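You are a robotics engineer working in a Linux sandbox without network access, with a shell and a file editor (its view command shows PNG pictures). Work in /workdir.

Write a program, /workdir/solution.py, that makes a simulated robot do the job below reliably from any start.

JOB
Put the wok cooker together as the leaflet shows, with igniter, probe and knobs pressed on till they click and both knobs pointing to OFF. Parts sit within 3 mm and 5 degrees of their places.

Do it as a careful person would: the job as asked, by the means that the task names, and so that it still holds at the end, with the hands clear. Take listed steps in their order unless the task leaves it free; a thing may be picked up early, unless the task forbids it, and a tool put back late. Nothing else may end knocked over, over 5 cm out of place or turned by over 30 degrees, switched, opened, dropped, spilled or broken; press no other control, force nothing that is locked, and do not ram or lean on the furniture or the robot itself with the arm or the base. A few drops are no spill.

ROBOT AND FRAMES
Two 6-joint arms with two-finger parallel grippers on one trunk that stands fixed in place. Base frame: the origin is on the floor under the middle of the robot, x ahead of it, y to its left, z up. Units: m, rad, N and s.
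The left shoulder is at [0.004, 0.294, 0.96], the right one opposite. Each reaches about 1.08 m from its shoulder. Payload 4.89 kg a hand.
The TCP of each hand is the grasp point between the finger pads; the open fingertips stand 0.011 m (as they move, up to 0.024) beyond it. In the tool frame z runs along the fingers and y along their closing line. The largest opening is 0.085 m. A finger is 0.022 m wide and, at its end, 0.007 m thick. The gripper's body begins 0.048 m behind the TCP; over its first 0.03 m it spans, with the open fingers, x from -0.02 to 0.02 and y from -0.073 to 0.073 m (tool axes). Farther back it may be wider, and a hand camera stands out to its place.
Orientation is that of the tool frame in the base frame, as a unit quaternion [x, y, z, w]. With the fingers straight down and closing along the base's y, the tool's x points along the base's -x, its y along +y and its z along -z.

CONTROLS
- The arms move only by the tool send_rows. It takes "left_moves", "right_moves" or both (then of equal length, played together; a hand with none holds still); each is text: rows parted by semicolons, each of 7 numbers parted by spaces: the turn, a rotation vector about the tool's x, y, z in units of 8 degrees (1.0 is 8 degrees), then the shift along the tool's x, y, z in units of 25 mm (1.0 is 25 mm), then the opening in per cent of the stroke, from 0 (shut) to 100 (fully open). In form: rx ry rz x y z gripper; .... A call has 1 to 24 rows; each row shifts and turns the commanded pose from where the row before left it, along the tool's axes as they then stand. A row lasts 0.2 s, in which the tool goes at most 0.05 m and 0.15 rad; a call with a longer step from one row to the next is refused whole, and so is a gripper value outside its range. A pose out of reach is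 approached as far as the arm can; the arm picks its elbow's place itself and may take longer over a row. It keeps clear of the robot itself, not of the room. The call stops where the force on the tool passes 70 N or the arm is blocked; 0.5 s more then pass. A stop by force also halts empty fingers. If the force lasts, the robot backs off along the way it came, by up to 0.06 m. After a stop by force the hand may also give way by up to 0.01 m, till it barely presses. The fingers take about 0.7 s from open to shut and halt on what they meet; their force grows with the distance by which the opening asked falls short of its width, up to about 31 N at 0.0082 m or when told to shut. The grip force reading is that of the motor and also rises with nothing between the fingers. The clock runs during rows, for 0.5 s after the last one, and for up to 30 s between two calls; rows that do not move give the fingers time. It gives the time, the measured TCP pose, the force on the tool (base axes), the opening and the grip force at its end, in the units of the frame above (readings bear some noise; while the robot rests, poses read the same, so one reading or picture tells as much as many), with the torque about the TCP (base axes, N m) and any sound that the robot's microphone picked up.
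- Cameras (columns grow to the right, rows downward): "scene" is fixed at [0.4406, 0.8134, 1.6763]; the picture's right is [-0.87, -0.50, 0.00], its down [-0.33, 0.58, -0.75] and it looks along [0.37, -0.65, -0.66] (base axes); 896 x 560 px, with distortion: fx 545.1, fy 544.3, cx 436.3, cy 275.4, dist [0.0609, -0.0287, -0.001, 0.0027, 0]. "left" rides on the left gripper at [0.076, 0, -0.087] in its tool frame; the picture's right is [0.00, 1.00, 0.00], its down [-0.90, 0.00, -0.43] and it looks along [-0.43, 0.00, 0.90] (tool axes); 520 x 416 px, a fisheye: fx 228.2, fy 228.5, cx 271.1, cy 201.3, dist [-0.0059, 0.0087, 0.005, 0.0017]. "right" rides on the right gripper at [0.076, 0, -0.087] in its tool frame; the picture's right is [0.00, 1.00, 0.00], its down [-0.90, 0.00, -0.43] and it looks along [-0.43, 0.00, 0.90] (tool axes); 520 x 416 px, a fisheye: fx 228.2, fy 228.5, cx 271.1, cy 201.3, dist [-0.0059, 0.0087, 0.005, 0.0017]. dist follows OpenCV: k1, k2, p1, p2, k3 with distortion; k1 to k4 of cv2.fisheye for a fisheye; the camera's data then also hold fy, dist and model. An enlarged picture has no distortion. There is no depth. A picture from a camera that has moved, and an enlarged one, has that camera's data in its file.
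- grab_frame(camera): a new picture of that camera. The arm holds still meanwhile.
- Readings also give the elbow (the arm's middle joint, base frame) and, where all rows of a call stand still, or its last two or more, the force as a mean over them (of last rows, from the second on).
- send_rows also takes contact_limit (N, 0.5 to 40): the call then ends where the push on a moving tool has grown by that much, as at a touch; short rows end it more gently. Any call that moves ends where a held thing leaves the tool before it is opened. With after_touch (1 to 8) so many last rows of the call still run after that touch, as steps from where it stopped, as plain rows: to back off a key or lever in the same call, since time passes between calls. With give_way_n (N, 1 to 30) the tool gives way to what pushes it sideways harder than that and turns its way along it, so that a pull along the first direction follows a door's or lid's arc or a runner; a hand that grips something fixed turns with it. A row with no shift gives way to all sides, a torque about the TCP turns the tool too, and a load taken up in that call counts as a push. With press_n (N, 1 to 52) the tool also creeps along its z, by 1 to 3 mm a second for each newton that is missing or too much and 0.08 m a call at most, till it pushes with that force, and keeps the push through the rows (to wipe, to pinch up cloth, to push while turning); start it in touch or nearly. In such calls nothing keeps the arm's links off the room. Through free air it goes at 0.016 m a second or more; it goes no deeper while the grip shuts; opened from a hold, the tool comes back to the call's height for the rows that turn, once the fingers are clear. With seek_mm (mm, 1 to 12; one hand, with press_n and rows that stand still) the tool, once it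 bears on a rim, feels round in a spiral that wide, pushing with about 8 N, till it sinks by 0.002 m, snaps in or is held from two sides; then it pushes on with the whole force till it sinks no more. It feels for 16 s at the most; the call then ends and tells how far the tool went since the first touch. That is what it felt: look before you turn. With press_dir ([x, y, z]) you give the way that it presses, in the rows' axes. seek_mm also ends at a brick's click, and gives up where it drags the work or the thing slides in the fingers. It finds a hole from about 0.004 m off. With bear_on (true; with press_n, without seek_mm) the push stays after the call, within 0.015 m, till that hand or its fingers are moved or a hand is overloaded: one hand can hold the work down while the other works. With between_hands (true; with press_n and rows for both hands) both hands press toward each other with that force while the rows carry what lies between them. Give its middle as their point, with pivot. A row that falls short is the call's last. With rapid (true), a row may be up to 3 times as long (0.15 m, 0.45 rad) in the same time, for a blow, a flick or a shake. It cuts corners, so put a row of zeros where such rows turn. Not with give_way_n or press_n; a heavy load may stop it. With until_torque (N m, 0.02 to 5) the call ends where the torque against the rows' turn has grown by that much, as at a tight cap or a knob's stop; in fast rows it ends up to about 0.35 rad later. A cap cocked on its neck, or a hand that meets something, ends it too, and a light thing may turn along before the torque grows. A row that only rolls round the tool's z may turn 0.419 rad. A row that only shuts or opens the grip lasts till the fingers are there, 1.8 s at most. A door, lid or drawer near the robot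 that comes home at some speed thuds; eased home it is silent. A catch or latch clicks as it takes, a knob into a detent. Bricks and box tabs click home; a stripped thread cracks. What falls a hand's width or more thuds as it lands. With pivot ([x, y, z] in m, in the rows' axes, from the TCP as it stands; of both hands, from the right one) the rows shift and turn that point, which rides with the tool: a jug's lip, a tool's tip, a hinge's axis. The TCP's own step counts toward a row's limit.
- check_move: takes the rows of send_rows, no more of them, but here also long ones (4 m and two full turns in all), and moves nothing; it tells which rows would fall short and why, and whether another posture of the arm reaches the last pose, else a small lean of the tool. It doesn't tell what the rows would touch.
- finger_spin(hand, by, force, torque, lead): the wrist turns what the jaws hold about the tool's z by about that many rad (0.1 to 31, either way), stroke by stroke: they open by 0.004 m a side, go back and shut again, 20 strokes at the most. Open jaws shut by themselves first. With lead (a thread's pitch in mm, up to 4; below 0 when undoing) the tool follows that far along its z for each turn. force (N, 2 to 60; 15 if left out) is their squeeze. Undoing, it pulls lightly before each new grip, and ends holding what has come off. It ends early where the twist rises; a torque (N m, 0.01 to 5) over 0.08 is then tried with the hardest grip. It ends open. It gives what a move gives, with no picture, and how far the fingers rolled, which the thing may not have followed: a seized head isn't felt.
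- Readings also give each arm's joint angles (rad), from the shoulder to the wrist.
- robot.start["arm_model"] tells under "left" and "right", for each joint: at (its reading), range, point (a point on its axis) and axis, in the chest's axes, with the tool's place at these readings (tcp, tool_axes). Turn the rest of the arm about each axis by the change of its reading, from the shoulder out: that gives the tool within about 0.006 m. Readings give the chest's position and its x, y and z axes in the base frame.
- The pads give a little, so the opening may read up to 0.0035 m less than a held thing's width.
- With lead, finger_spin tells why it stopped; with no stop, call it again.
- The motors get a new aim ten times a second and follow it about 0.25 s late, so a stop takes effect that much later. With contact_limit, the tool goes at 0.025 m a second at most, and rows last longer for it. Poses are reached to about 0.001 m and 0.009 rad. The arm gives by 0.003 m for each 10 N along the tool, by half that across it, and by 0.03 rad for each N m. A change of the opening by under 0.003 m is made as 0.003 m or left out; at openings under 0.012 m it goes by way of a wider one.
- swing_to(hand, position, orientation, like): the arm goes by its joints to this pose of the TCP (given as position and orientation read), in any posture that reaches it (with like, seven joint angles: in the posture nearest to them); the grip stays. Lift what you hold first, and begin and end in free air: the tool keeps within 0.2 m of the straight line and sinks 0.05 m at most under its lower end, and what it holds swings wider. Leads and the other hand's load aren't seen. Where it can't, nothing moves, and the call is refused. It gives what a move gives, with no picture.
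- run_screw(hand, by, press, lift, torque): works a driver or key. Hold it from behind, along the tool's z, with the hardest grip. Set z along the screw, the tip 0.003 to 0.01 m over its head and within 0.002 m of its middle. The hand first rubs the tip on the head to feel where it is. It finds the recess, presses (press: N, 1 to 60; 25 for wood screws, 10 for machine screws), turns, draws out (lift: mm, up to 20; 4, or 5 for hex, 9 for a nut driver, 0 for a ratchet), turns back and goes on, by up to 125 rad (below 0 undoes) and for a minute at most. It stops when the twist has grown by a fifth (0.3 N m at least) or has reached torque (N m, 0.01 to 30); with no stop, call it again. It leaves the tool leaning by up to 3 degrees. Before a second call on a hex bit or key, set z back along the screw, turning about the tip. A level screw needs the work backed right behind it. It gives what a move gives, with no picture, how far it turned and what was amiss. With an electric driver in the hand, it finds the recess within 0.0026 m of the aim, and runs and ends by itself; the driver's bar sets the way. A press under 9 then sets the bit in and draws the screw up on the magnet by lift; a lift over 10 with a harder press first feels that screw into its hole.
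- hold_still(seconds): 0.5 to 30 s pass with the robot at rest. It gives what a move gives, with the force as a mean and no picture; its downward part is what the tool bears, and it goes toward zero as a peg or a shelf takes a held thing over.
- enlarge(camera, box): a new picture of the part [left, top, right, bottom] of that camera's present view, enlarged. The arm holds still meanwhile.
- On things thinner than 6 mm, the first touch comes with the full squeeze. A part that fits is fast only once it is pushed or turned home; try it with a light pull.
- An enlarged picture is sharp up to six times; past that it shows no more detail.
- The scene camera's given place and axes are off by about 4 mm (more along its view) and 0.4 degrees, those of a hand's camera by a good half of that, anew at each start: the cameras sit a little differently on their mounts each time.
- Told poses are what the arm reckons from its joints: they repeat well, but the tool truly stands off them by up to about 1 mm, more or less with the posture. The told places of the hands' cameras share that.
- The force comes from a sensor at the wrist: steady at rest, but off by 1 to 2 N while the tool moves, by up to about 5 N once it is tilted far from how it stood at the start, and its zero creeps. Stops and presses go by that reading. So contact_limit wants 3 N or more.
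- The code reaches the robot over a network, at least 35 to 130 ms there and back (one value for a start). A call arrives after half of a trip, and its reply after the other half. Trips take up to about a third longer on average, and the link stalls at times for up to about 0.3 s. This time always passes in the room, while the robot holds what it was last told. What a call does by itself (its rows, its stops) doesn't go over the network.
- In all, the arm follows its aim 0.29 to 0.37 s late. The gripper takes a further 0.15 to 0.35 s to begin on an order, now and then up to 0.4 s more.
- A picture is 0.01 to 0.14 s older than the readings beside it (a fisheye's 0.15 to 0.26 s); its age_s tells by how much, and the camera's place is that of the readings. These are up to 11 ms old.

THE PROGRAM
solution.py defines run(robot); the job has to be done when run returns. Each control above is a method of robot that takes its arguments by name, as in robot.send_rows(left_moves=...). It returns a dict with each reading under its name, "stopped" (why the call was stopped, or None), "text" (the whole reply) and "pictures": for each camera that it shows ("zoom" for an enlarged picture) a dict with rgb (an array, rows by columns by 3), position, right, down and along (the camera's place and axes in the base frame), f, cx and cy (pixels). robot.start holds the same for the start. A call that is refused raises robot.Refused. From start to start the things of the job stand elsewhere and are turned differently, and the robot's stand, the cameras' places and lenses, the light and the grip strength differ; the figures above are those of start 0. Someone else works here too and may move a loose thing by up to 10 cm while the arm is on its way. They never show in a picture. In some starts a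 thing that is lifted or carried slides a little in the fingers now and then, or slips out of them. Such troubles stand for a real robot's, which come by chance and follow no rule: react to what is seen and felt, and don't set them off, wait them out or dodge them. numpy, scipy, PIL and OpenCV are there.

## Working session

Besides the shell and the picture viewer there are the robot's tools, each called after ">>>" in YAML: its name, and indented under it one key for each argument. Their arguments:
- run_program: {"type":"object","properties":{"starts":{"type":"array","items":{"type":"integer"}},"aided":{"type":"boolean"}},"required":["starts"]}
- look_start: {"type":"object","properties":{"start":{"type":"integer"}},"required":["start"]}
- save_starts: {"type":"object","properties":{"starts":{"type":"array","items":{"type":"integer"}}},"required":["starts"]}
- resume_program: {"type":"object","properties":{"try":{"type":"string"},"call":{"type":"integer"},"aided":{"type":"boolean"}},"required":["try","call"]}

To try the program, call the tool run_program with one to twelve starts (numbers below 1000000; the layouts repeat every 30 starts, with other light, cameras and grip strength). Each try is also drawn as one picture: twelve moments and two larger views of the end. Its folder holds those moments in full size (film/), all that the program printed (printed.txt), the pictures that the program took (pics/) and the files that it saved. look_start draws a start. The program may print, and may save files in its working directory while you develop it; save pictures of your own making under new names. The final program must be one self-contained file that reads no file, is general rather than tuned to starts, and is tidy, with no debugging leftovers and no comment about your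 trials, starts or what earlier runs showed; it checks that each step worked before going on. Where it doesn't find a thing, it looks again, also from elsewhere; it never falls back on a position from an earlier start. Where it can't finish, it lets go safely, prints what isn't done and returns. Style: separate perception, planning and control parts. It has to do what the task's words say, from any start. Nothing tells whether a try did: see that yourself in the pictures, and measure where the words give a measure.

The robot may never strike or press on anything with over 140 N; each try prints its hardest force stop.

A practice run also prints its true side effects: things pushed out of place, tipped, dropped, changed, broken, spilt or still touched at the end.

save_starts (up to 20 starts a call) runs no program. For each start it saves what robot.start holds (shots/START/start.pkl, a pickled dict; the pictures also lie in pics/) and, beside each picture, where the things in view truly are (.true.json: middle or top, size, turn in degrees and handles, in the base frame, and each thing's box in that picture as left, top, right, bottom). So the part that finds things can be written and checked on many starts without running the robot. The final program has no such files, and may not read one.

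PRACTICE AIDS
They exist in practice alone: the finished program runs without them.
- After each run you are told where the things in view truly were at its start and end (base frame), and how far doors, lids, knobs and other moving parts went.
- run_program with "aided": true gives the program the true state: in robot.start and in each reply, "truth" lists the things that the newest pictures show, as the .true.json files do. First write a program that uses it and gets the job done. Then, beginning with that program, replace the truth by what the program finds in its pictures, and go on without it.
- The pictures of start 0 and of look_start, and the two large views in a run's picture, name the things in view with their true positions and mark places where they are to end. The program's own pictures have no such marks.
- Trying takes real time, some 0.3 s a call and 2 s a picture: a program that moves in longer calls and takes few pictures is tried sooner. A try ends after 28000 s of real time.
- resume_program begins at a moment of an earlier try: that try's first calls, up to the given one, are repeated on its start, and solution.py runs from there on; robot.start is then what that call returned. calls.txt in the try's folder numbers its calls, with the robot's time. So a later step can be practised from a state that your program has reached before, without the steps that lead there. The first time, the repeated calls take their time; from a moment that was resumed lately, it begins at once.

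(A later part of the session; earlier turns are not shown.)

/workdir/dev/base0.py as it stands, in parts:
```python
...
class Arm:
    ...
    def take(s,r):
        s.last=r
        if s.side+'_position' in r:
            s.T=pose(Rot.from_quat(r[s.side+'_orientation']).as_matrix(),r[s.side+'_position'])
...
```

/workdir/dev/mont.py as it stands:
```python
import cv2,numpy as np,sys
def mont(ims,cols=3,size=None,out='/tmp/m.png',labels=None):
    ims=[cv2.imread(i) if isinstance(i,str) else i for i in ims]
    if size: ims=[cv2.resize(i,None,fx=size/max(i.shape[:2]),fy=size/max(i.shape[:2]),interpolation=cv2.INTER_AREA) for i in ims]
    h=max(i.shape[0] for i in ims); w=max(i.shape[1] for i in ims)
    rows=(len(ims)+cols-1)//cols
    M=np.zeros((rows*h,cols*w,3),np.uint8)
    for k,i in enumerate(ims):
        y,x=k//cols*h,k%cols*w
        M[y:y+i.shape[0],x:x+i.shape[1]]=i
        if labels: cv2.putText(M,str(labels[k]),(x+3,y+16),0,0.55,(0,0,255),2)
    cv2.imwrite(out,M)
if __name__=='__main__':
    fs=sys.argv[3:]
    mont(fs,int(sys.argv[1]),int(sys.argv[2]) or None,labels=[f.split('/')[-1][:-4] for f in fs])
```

View /tmp/m.png

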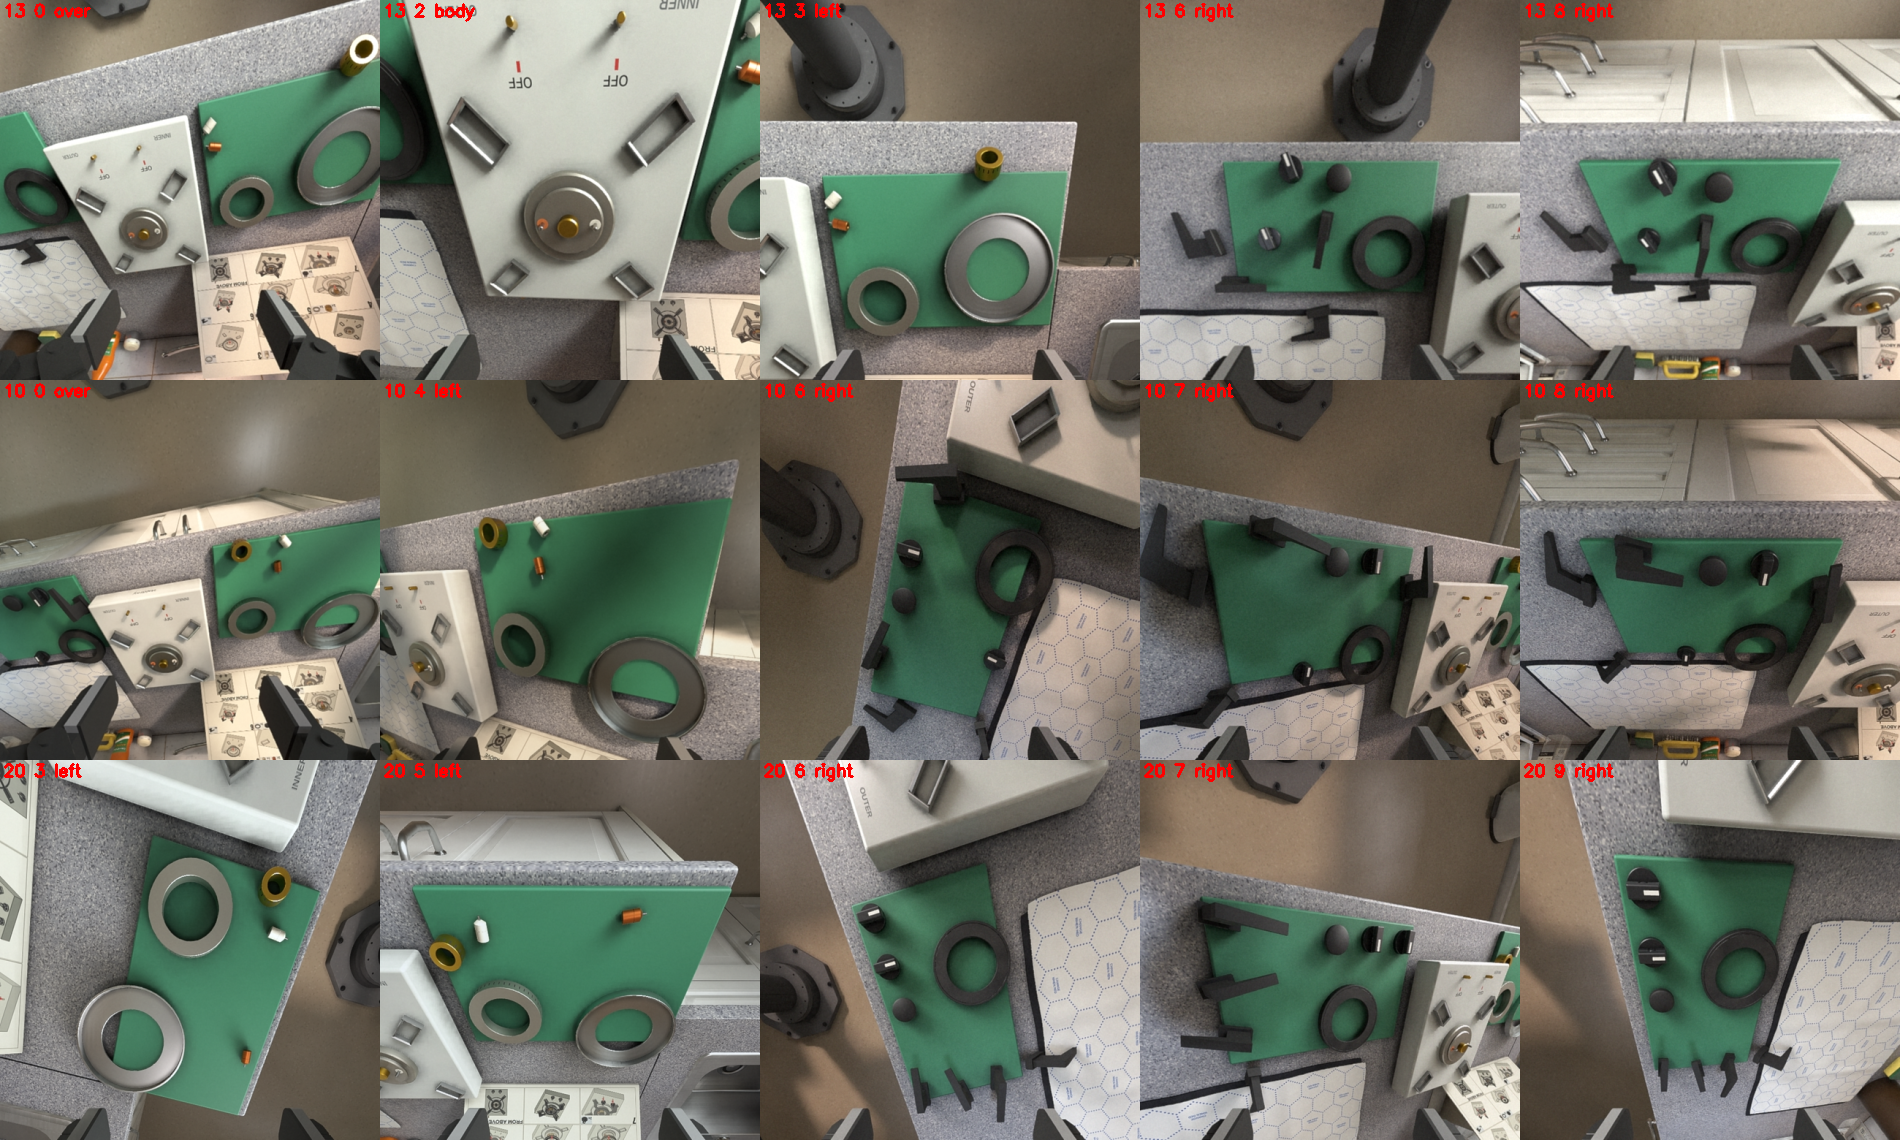

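```bash
mkdir -p /workdir/src; cd /workdir; cat > src/00_head.py <<'E'
"""Assemble the wok cooker as its leaflet shows.

Sections: geometry, models, perception, planning, control, and the job itself.
Poses are 4 x 4 matrices in the base frame; lengths are in metres unless a name says mm.
"""
import itertools
from dataclasses import dataclass, field
from functools import cached_property

import cv2
import numpy as np
from scipy import ndimage
from scipy.spatial.transform import Rotation

MM = 0.001
DEG = np.pi / 180
EX, EY, UP = np.eye(3)


E
cat > src/10_geometry.py <<'E'
# ======================================================================================
# Geometry
# ======================================================================================

def unit(v):
    v = np.asarray(v, float)
    return v / np.maximum(np.linalg.norm(v, axis=-1, keepdims=True), 1e-12)


def pose(rotation=None, position=(0, 0, 0)):
    T = np.eye(4)
    if rotation is not None:
        T[:3, :3] = rotation
    T[:3, 3] = position
    return T


def turn(vector):
    """Rotation matrix (or matrices) of a rotation vector."""
    return Rotation.from_rotvec(vector).as_matrix()


def turn_vector(rotation):
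    return Rotation.from_matrix(rotation).as_rotvec()


def turn_onto(a, b):
    """The shortest rotation that takes direction a to direction b."""
    axis = np.cross(a, b)
    if np.linalg.norm(axis) < 1e-9:
        axis = np.cross(a, EX if abs(a[0]) < 0.9 else EY) * 1e-12
    return turn(unit(axis * 1e6) * np.arctan2(np.linalg.norm(axis), np.dot(a, b)))


def inverse(T):
    return np.linalg.inv(T)


def apply(T, points):
    """Points carried by a pose; a stack of poses gives a stack of point sets."""
    if T.ndim == 2:
        return np.asarray(points) @ T[:3, :3].T + T[:3, 3]
    return points @ T[:, :3, :3].transpose(0, 2, 1) + T[:, None, :3, 3]


def shifted(T, offset):
    T = T.copy()
    T[..., :3, 3] += offset
    return T


def turned_about(T, rotation, point):
    return pose(rotation, point - rotation @ point) @ T


def angle_between(a, b):
    return np.arccos(np.clip(np.sum(unit(a) * unit(b), axis=-1), -1, 1))


def lattice(*axes):
    return np.stack(np.meshgrid(*axes, indexing="ij"), -1)


def spaced(low, high, step):
    return np.linspace(low, high, int(np.ceil((high - low) / step - 1e-6)) + 1)


class Solid:
    """A solid made from a counter-clockwise outline (given in mm) and placed by a frame."""

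    CELL, MARGIN = 0.25 * MM, 12 * MM

    def __init__(self, outline, frame=None, drawn=None):
        self.outline = np.array(outline, float) * MM
        self.frame = np.eye(4) if frame is None else frame
        self.drawn = range(len(outline)) if drawn is None else drawn  # corners that show as edges
        self.sides = np.roll(self.outline, -1, 0) - self.outline
        self.normals = unit(self.sides[:, ::-1] * [1, -1])
        before = np.roll(self.sides, 1, 0)
        self.convex = before[:, 0] * self.sides[:, 1] >= before[:, 1] * self.sides[:, 0]

    def open_sides(self):
        return range(len(self.outline))

    @cached_property
    def table(self):
        """Signed distance to the outline on a grid."""
        low, high = self.outline.min(0) - self.MARGIN, self.outline.max(0) + self.MARGIN
        p = lattice(*(np.arange(a, b, self.CELL) for a, b in zip(low, high)))
        distance, inside = np.full(p.shape[:2], np.inf), np.zeros(p.shape[:2], bool)
        for i, (a, side) in enumerate(zip(self.outline, self.sides)):
            d = p - a
            if i in self.open_sides():
                along = np.clip(d @ side / (side @ side), 0, 1)
                distance = np.minimum(distance, np.linalg.norm(d - along[..., None] * side, axis=-1))
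            if side[1]:
                inside ^= ((d[..., 1] < 0) != (d[..., 1] < side[1])) & (d[..., 0] < d[..., 1] * side[0] / side[1])
        return low, np.where(inside, -distance, distance).astype(np.float32)

    def flat_distance(self, u, v):
        low, table = self.table
        u, v = (u - low[0]) / self.CELL, (v - low[1]) / self.CELL
        i, j = np.clip(u, 0, table.shape[0] - 1), np.clip(v, 0, table.shape[1] - 1)
        near = table[(i + 0.5).astype(np.intp), (j + 0.5).astype(np.intp)]
        return near + np.sqrt((u - i) ** 2 + (v - j) ** 2) * (0.9 * self.CELL)

    def local(self, points):
        return (points - self.frame[:3, 3]) @ self.frame[:3, :3]


class Lathe(Solid):
    """The outline (r, z) swept round the z axis."""

    def open_sides(self):
        return [i for i, (a, side) in enumerate(zip(self.outline, self.sides)) if a[0] > 0 or side[0]]

    def distance(self, points):
        p = self.local(points)
        return self.flat_distance(np.sqrt(p[..., 0] ** 2 + p[..., 1] ** 2) + 1e-6, p[..., 2])

    @staticmethod
    def swept(rz, angle):
        rz = np.broadcast_to(rz, (len(angle), 2))
        return np.stack([rz[:, 0] * np.cos(angle), rz[:, 0] * np.sin(angle), rz[:, 1]], 1)

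    def creases(self, step):
        """Edge samples as (point, tangent, normals of the two faces, convex)."""
        for i in self.drawn:
            if self.outline[i, 0] > 0:
                n = int(np.clip(2 * np.pi * self.outline[i, 0] / step, 8, 160))
                a = (np.arange(n) + 0.5) * 2 * np.pi / n
                yield (self.swept(self.outline[i], a), self.swept([1, 0], a + np.pi / 2),
                       self.swept(self.normals[i - 1], a), self.swept(self.normals[i], a), self.convex[i])

    def limbs(self, eye, step):
        """Samples of the lines where the round sides turn away from the eye."""
        e = self.local(eye)
        for i, (a, side, n) in enumerate(zip(self.outline, self.sides, self.normals)):
            length = np.linalg.norm(side)
            if n[0] < 0.3 or length < 2.5 * MM or i not in self.drawn:
                continue
            c = (n[0] * a[0] - n[1] * (e[2] - a[1])) / (n[0] * np.hypot(e[0], e[1]) + 1e-9)
            if abs(c) < 1:
                count = int(length / step) + 1
                rz = np.tile(a + side * ((np.arange(count) + 0.5) / count)[:, None], (2, 1))
                angle = np.arctan2(e[1], e[0]) + np.repeat([-1, 1], count) * np.arccos(c)
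                yield self.swept(rz, angle), self.swept(side / length, angle), self.swept(n, angle)

    def skin(self, step):
        for i in self.open_sides():
            a, side = self.outline[i], self.sides[i]
            for t in spaced(0, 1, step / np.linalg.norm(side))[:-1]:
                rz = a + t * side
                angle = spaced(0, 2 * np.pi, step / max(rz[0], 1e-4))[:-1]
                yield self.swept(rz, angle)


class Prism(Solid):
    """The outline (x, z) drawn out along y to a thickness (in mm)."""

    def __init__(self, outline, thickness, frame=None, drawn=None):
        super().__init__(outline, frame, drawn)
        self.half = thickness * MM / 2

    def distance(self, points):
        p = self.local(points)
        a, b = self.flat_distance(p[..., 0], p[..., 2]), np.abs(p[..., 1]) - self.half
        return np.minimum(np.maximum(a, b), 0) + np.sqrt(np.maximum(a, 0) ** 2 + np.maximum(b, 0) ** 2)

    @staticmethod
    def lifted(xz, y, count):
        xz = np.broadcast_to(xz, (count, 2))
        return np.stack([xz[:, 0], np.broadcast_to(y, count), xz[:, 1]], 1)

    def creases(self, step):
        for i in self.drawn:
            a, side = self.outline[i], self.sides[i]
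            n = int(2 * self.half / step) + 1
            t = (np.arange(n) + 0.5) / n
            yield (self.lifted(a, (2 * t - 1) * self.half, n), np.tile(EY, (n, 1)),
                   self.lifted(self.normals[i - 1], 0, n), self.lifted(self.normals[i], 0, n), self.convex[i])
            if (i + 1) % len(self.outline) in self.drawn:
                n = int(np.linalg.norm(side) / step) + 1
                t = (np.arange(n) + 0.5) / n
                for sign in (-1, 1):
                    yield (self.lifted(a + t[:, None] * side, sign * self.half, n), self.lifted(unit(side), 0, n),
                           self.lifted(self.normals[i], 0, n), np.tile(sign * EY, (n, 1)), True)

    def limbs(self, eye, step):
        return ()

    def skin(self, step):
        rim = np.vstack([a + side * spaced(0, 1, step / np.linalg.norm(side))[:-1, None]
                         for a, side in zip(self.outline, self.sides)])
        for y in spaced(-self.half, self.half, step):
            yield self.lifted(rim, y, len(rim))
        face = lattice(*(spaced(a, b, step) for a, b in zip(self.outline.min(0), self.outline.max(0)))).reshape(-1, 2)
        face = face[self.flat_distance(*face.T) < -step / 3]
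        for y in (-self.half, self.half):
            yield self.lifted(face, y, len(face))


def block(x0, x1, width, z0, z1, frame=None, drawn=None):
    return Prism([(x0, z0), (x1, z0), (x1, z1), (x0, z1)], width, frame, drawn)


def line_mark(corners, normal=UP, closed=True):
    """A mark on a surface, as straight pieces (from, to, surface normal) between corners given in mm."""
    corners = np.array(corners, float) * MM
    pieces = list(zip(corners, np.roll(corners, -1, 0)))
    return [(a, b, np.array(normal, float)) for a, b in (pieces if closed else pieces[:-1])]


def bar_mark(x0, x1, y, width, z):
    return line_mark([(x0, y - width / 2, z), (x1, y - width / 2, z), (x1, y + width / 2, z), (x0, y + width / 2, z)])


def round_mark(x, y, z, radius):
    return line_mark([(x + radius * np.cos(a), y + radius * np.sin(a), z) for a in np.arange(24) * 15 * DEG])


class Shape:
    """A union of solids with marks on it."""

    def __init__(self, solids, marks=()):
        self.solids, self.marks = solids, list(marks)
        self._creases, self._skins = {}, {}

    def distance(self, points):
        return np.minimum.reduce([solid.distance(points) for solid in self.solids])

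    def skin(self, step):
        """Points spread over the surface."""
        if step not in self._skins:
            points = np.vstack([apply(s.frame, p) for s in self.solids for p in s.skin(step)])
            self._skins[step] = points[self.distance(points) > -0.6 * MM]
        return self._skins[step]

    @cached_property
    def bounds(self):
        points = self.skin(8 * MM)
        return points.min(0), points.max(0)

    @cached_property
    def middle(self):
        return (self.bounds[0] + self.bounds[1]) / 2

    @cached_property
    def radius(self):
        return np.linalg.norm(self.skin(8 * MM) - self.middle, axis=1).max()

    def creases(self, step):
        if step not in self._creases:
            rows = []
            for s in self.solids:
                R = s.frame[:3, :3].T
                rows += [(apply(s.frame, p), t @ R, a @ R, b @ R, np.full(len(p), convex))
                         for p, t, a, b, convex in s.creases(step)]
            for a, b, normal in self.marks:
                n = int(np.linalg.norm(b - a) / step) + 1
                normals = np.tile(normal, (n, 1))
                rows.append((a + (b - a) * ((np.arange(n) + 0.5) / n)[:, None], np.tile(unit(b - a), (n, 1)),
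                             normals, normals, np.full(n, False)))
            self._creases[step] = [np.concatenate(column) for column in zip(*rows)]
        return self._creases[step]

    def edges(self, eye, step):
        """Edge samples for an eye: points, tangents, outward directions, which face it, which are its contour."""
        points, tangents, a, b, convex = self.creases(step)
        sight = unit(eye - points)
        front_a, front_b = np.sum(a * sight, 1) > 0.03, np.sum(b * sight, 1) > 0.03
        rows = [(points, tangents, unit(a + b), np.where(convex, front_a | front_b, front_a & front_b),
                 convex & (front_a != front_b))]
        for s in self.solids:
            R = s.frame[:3, :3].T
            rows += [(apply(s.frame, p), t @ R, n @ R, np.full(len(p), True), np.full(len(p), True))
                     for p, t, n in s.limbs(eye, step)]
        return [np.concatenate(column) for column in zip(*rows)]

    def blocks(self, starts, ends):
        """Which of the straight paths from starts to ends run into the shape."""
        ends = np.broadcast_to(ends, starts.shape)
        heading, length = unit(ends - starts), np.linalg.norm(ends - starts, axis=1)
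        to_middle = self.middle - starts
        nearest = np.sum(to_middle * heading, 1)
        chord = (self.radius + MM) ** 2 - np.sum(to_middle ** 2, 1) + nearest ** 2
        half = np.sqrt(np.maximum(chord, 0))
        t, limit = np.maximum(nearest - half, 0), np.minimum(nearest + half, length)
        hit, live = np.zeros(len(starts), bool), np.flatnonzero((chord > 0) & (t < limit))
        for _ in range(30):
            if not len(live):
                break
            d = self.distance(starts[live] + heading[live] * t[live, None])
            hit[live] = d < 0
            t[live] += np.maximum(d, 1.2 * MM)
            live = live[(d >= 0) & (t[live] < limit[live])]
        return hit


E
cat > src/30_edges.py <<'E'
# ======================================================================================
# Perception: pictures and edge fitting
# ======================================================================================

class View:
    """An undistorted picture with its camera's pose and the things that hide part of it."""

    def __init__(self, picture, camera, hand=None):
        self.rgb = picture["rgb"]
        self.f, self.centre = picture["f"], np.array([picture["cx"], picture["cy"]], float)
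        self.size = np.array(self.rgb.shape[1::-1])
        self.camera = camera
        self.hand = hand  # (tool pose, opening) of the gripper in the picture

    @property
    def eye(self):
        return self.camera[:3, 3]

    @cached_property
    def smooth(self):
        return cv2.GaussianBlur(self.rgb.astype(np.float32), (0, 0), 0.7)

    def project(self, points):
        p = (points - self.eye) @ self.camera[:3, :3]
        depth = np.maximum(p[..., 2], 1e-3)
        return p[..., :2] * (self.f / depth)[..., None] + self.centre, depth

    @cached_property
    def clear(self):
        """1 where the gripper does not stand in the picture."""
        mask = np.ones(self.rgb.shape[:2], np.uint8)
        if self.hand is not None:
            tool, opening = self.hand
            for corners in finger_corners(opening):
                pixels = np.clip(self.project(apply(tool, corners))[0], -4000, 4000)
                cv2.fillConvexPoly(mask, cv2.convexHull(np.int32(pixels.round())), 0)
        mask[[0, -1]], mask[:, [0, -1]] = 0, 0
        return cv2.erode(mask, np.ones((5, 5), np.uint8))

    def shows(self, pixels):
        index = np.clip(pixels + 0.5, 0, self.size - 1).astype(np.intp)
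        return self.clear[index[..., 1], index[..., 0]] > 0

    @staticmethod
    def sample(image, pixels):
        """Bilinear samples of an image at pixels of any leading shape."""
        rows = np.float32(pixels.reshape(len(pixels), -1, 2))
        values = cv2.remap(image, rows, None, cv2.INTER_LINEAR, borderMode=cv2.BORDER_REPLICATE)
        return values.reshape(pixels.shape[:-1] + image.shape[2:])


@dataclass
class Traces:
    """A model's edge samples in one view, each with the likeliest picture edges across it."""
    index: np.ndarray      # which of the model's samples
    points: np.ndarray     # base frame
    normals: np.ndarray    # in the picture, pointing off the model
    gain: np.ndarray       # pixels along the normal per metre of movement of the point
    scale: np.ndarray      # pixels per metre
    contour: np.ndarray
    offsets: np.ndarray    # pixels from the sample to each candidate edge
    strengths: np.ndarray  # 0 to 1


def visible_edges(shape, T, view, step, blockers=()):
    """The model's edge samples that the view shows: index, points, tangents, outward directions, contour flags."""
    eye = apply(inverse(T), view.eye)
    points, tangents, outward, facing, contour = shape.edges(eye, step)
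    index = np.flatnonzero(facing & view.shows(view.project(apply(T, points))[0]))
    starts = points[index] + outward[index] * 0.5 * MM + unit(eye - points[index]) * 0.5 * MM
    index = index[~shape.blocks(starts, eye)]
    for other, place in blockers:
        starts = apply(inverse(place) @ T, points[index] + unit(eye - points[index]) * 2.5 * MM)
        index = index[~other.blocks(starts, apply(inverse(place), view.eye))]
    R = T[:3, :3].T
    return index, apply(T, points[index]), tangents[index] @ R, outward[index] @ R, contour[index]


def trace_edges(shape, T, view, step, reach, blockers=(), colour=None):
    """Look for picture edges within reach (m) across the model's edges; a contour must leave the colour."""
    index, points, tangents, outward, contour = visible_edges(shape, T, view, step, blockers)
    if len(index) < 4:
        return None
    pixels, depth = view.project(points)
    along = unit(view.project(points + tangents * 1e-4)[0] - pixels)
    normals = along[:, ::-1] * [1, -1]
    normals *= np.where(np.sum(normals * (view.project(points + outward * 1e-4)[0] - pixels), 1) < 0, -1, 1)[:, None]
    scale = view.f / depth
    in_camera = np.column_stack([normals, -np.sum(normals * (pixels - view.centre), 1) / view.f])
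    gain = in_camera @ view.camera[:3, :3].T * scale[:, None]

    span = int(np.clip(reach * np.median(scale), 3, 60)) + 3
    across = np.arange(-span, span + 1)
    length = np.linspace(-1, 1, 5) * np.clip(0.4 * step * np.median(scale), 1.5, 4)
    grid = (pixels[:, None, None] + across[:, None, None] * normals[:, None, None]
            + length[:, None] * along[:, None, None])
    profile = view.sample(view.smooth, grid).mean(2)
    slope = np.linalg.norm(profile[:, 2:] - profile[:, :-2], axis=2)
    level = ndimage.uniform_filter1d(profile.mean(2), 5, axis=1)[:, 2:-2]
    before, here, after = slope[:, :-2], slope[:, 1:-1], slope[:, 2:]
    contrast = here / (level + 25)
    strength = np.where((here >= before) & (here > after), contrast ** 2 / (contrast ** 2 + 0.13 ** 2), 0)
    strength *= view.shows(grid[:, 2:-2, 2])
    if colour is not None:
        likeness = view.sample(colour(view), grid).mean(2)
        drop = likeness[:, :-4] - likeness[:, 4:]
        strength *= np.where(contour[:, None], np.clip(0.35 + 2 * drop, 0.1, 1), 0.6)
    place = across[2:-2] + 0.5 * (before - after) / np.minimum(before - 2 * here + after, -1e-6)
    best = np.argsort(-strength * np.exp(-0.5 * (across[2:-2] / span) ** 2), axis=1)[:, :4]
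    return Traces(index, points, normals, gain, scale, contour,
                  np.clip(np.take_along_axis(place, best, 1), -span, span), np.take_along_axis(strength, best, 1))


def solve_traces(jacobian, offsets, strengths, widths, information, prior_offset):
    """Robust least squares for the parameter step that brings the samples onto picture edges."""
    step = np.zeros(jacobian.shape[1])
    for width in widths:
        residual = offsets - (jacobian @ step)[:, None]
        weight = strengths * np.exp(-0.5 * (residual / width[:, None]) ** 2)
        weight /= weight.sum(1, keepdims=True) + 0.15
        weight /= (3 * width[:, None]) ** 2
        normal = (jacobian.T * weight.sum(1)) @ jacobian + information
        step = np.linalg.solve(normal, jacobian.T @ np.sum(weight * offsets, 1) + information @ prior_offset)
    return step


@dataclass
class Fit:
    pose: np.ndarray
    support: float   # share of the visible model edges that lie on picture edges
    contour: float   # the same for its contour alone
    count: int


def fit_pose(shape, T, views, reaches, spread=(0.02, 0.3), prior=None, blockers=(), colour=None, density=90):
    """Refine a pose so that the shape's edges lie on the pictures' edges.

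    reaches are the search widths of the rounds. spread gives the standard deviations (m, rad) of the prior pose,
    each one number or three in the shape's axes. Each view may slide a little, as arm poses are not exact.
    """
    prior = T if prior is None else prior
    step = round(float(np.clip(2 * np.pi * shape.radius / density, 1.2 * MM, 8 * MM)), 4)
    deviations = np.concatenate([np.broadcast_to(s, 3) for s in spread])
    slide_deviation = 0.45 * MM if len(views) > 1 else 1e-7
    information = np.diag(np.concatenate([deviations, np.full(2 * len(views), slide_deviation)]) ** -2.0)
    slides = np.zeros(2 * len(views))
    result = Fit(T, 0.0, 0.0, 0)
    for reach in reaches:
        middle, R = apply(T, shape.middle), T[:3, :3]
        rows = []
        for k, view in enumerate(views):
            traces = trace_edges(shape, T, view, step, reach, blockers, colour)
            if traces is not None:
                jacobian = np.zeros((len(traces.index), len(information)))
                jacobian[:, :3] = traces.gain @ R
                jacobian[:, 3:6] = np.cross(traces.points - middle, traces.gain) @ R
                jacobian[:, 6 + 2 * k:8 + 2 * k] = traces.normals * traces.scale[:, None]
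                rows.append((jacobian, traces.offsets - (jacobian[:, 6:] @ slides)[:, None], traces.strengths,
                             traces.scale, traces.contour))
        if not rows:
            return Fit(T, 0.0, 0.0, 0)
        jacobian, offsets, strengths, scale, contour = (np.concatenate(column) for column in zip(*rows))
        widths = [np.maximum(reach * scale * share, 0.6) for share in (0.6, 0.6, 0.45, 0.35, 0.25, 0.2, 0.15, 0.15)]
        to_prior = np.concatenate([(apply(prior, shape.middle) - middle) @ R,
                                   turn_vector(R.T @ prior[:3, :3]), -slides])
        change = solve_traces(jacobian, offsets, strengths, widths, information, to_prior)
        T = shifted(turned_about(T, turn(R @ change[3:6]), middle), R @ change[:3])
        slides += change[6:]
        miss = (offsets - (jacobian @ change)[:, None]) / np.maximum(0.3 * MM * scale, 0.8)[:, None]
        agreement = np.max(strengths * np.exp(-0.5 * miss ** 2), axis=1)
        result = Fit(T, agreement.mean(), agreement[contour].mean() if contour.any() else 0.0, len(agreement))
    return result


E
cat > dev/dims.py <<'E'
"""fit model dimensions to close-ups"""
import sys,pickle; sys.path.insert(0,'/workdir/dev')
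from mont import mont
for f in ('00_head','10_geometry','30_edges'): exec(open(f'/workdir/src/{f}.py').read())
def campose(p):
    R=np.stack([p['right'],p['down'],p['along']],1); u,_,v=np.linalg.svd(R); return pose(u@v,p['position'])
def overlay(shape,T,view,step=0.0015,col=(0,0,255),im=None):
    if im is None: im=view.rgb[...,::-1].copy()
    i,P,t,o,c=visible_edges(shape,T,view,step)
    for u in view.project(P)[0]: cv2.circle(im,(int(u[0]*16),int(u[1]*16)),10,col,-1,cv2.LINE_AA,4)
    return im
def fitdims(fn,par,fixed,T,views,reaches=(0.004,0.003,0.002,0.001,0.0007,0.0005,0.0005),step=0.00173,sd=1.5,pose_sd=(0.005,0.02),camsd=(0.0008,0.002),free_from=2):
    names=[k for k in par if k not in fixed]; par=dict(par); p0=np.array([par[k] for k in names],float); n=len(names)
    cams=np.zeros((len(views),6))
    for it,reach in enumerate(reaches):
        shape=fn(**par); sh2=[fn(**{**par,k:par[k]+1e-4}) for k in names]
        rows=[]
        for k,v in enumerate(views):
            tr=trace_edges(shape,T,v,step,reach)
            if tr is None: continue
            J=np.zeros((len(tr.index),6+n+6*len(views)))
            J[:,:3]=tr.gain; J[:,3:6]=np.cross(tr.points-T[:3,3],tr.gain)
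            eye=apply(inverse(T),v.eye); P0=shape.edges(eye,step)[0]
            for j,s in enumerate(sh2):
                P=s.edges(eye,step)[0]
                if P.shape==P0.shape: J[:,6+j]=np.sum(((P-P0)[tr.index]@T[:3,:3].T)*tr.gain,1)/1e-4
            J[:,6+n+6*k:9+n+6*k]=-tr.gain; J[:,9+n+6*k:12+n+6*k]=-np.cross(tr.points-v.eye,tr.gain)
            rows.append((J,tr.offsets,tr.strengths,tr.scale))
        J,o,s,sc=(np.concatenate(c) for c in zip(*rows))
        sds=np.concatenate([np.broadcast_to(pose_sd[0],3),np.broadcast_to(pose_sd[1],3),np.full(n,sd if it>=free_from else 0.01),np.tile(np.repeat(camsd,3),len(views))])
        pri=np.concatenate([np.zeros(6),p0-[par[k] for k in names],-cams.ravel()])
        d=solve_traces(J,o,s,[np.maximum(reach*sc*a,0.6) for a in (.6,.6,.45,.35,.25,.2,.15,.15)],np.diag(sds**-2.),pri)
        T=shifted(turned_about(T,turn(d[3:6]),T[:3,3]),d[:3])
        for j,k in enumerate(names): par[k]+=d[6+j]
        dc=d[6+n:].reshape(-1,6); cams+=dc
        for v,c in zip(views,dc): v.camera=shifted(turned_about(v.camera,turn(c[3:]),v.eye.copy()),c[:3])
    return par,T,cams
def finger_corners(o): return []
E
cat > /tmp/b.py <<'E'
exec(open('/workdir/dev/dims.py').read())
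L=pickle.load(open('/workdir/runs/005_start0/log.pkl','rb'))
def at(x,y,yaw=0): return pose(turn([0,0,yaw*DEG]),[x*MM,y*MM,0])
def body(xb,xf,w,R1,h1,R2,h2,rb,hb,py,rp,hp,rpad,sr,sl,sw,sh,kx,ky,rk,hk,m0,m1,mw,c1,c2,cb):
    S=[block(xf,xb,w,-45,0,drawn=[2,3]),
       Lathe([(0,0),(R1,0),(R1,h1-c1),(R1-c1,h1),(R2,h1),(R2,h2-c2),(R2-c2,h2),(rb,h2),(rb,hb-cb),(rb-cb,hb),(0,hb)])]
    M=[]
    for s in (-1,1):
        S.append(Lathe([(0,h2),(rp,h2),(rp,hp-.7),(rp-.7,hp),(0,hp)],at(0,s*py),drawn=[1,2]))
        S.append(Lathe([(0,0),(rk,0),(rk,hk-.9),(rk-.9,hk),(0,hk)],at(kx,s*ky),drawn=[1,2]))
        M+=round_mark(0,s*py,h2,rpad)+bar_mark(m0,m1,s*ky,mw,0.2)
    for a in (45,135,225,315): S.append(block(sr-sl/2,sr+sl/2,sw,0,sh,at(0,0,a)))
    return Shape(S,M)
par=dict(xb=115,xf=-185,w=250,R1=50,h1=12,R2=37,h2=18,rb=11,hb=30,py=28,rp=2,hp=31,rpad=6,sr=123,sl=48,sw=28,sh=12,kx=-152,ky=38,rk=3,hk=18,m0=-130,m1=-123,mw=3,c1=2,c2=2,cb=1.5)
views=[View(l['pic'],campose(l['pic'])) for l in L[:13]]
T=pose(turn([0,0,-0.9*DEG]),[0.868,0.038,0.96])
if __name__=='__main__':
    sh=body(**par)
    mont([overlay(sh,T,views[i],0.003) for i in (0,1,4,5,6,9)],3,400)
E
python3 /tmp/b.py
```

```text
(no output)
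```

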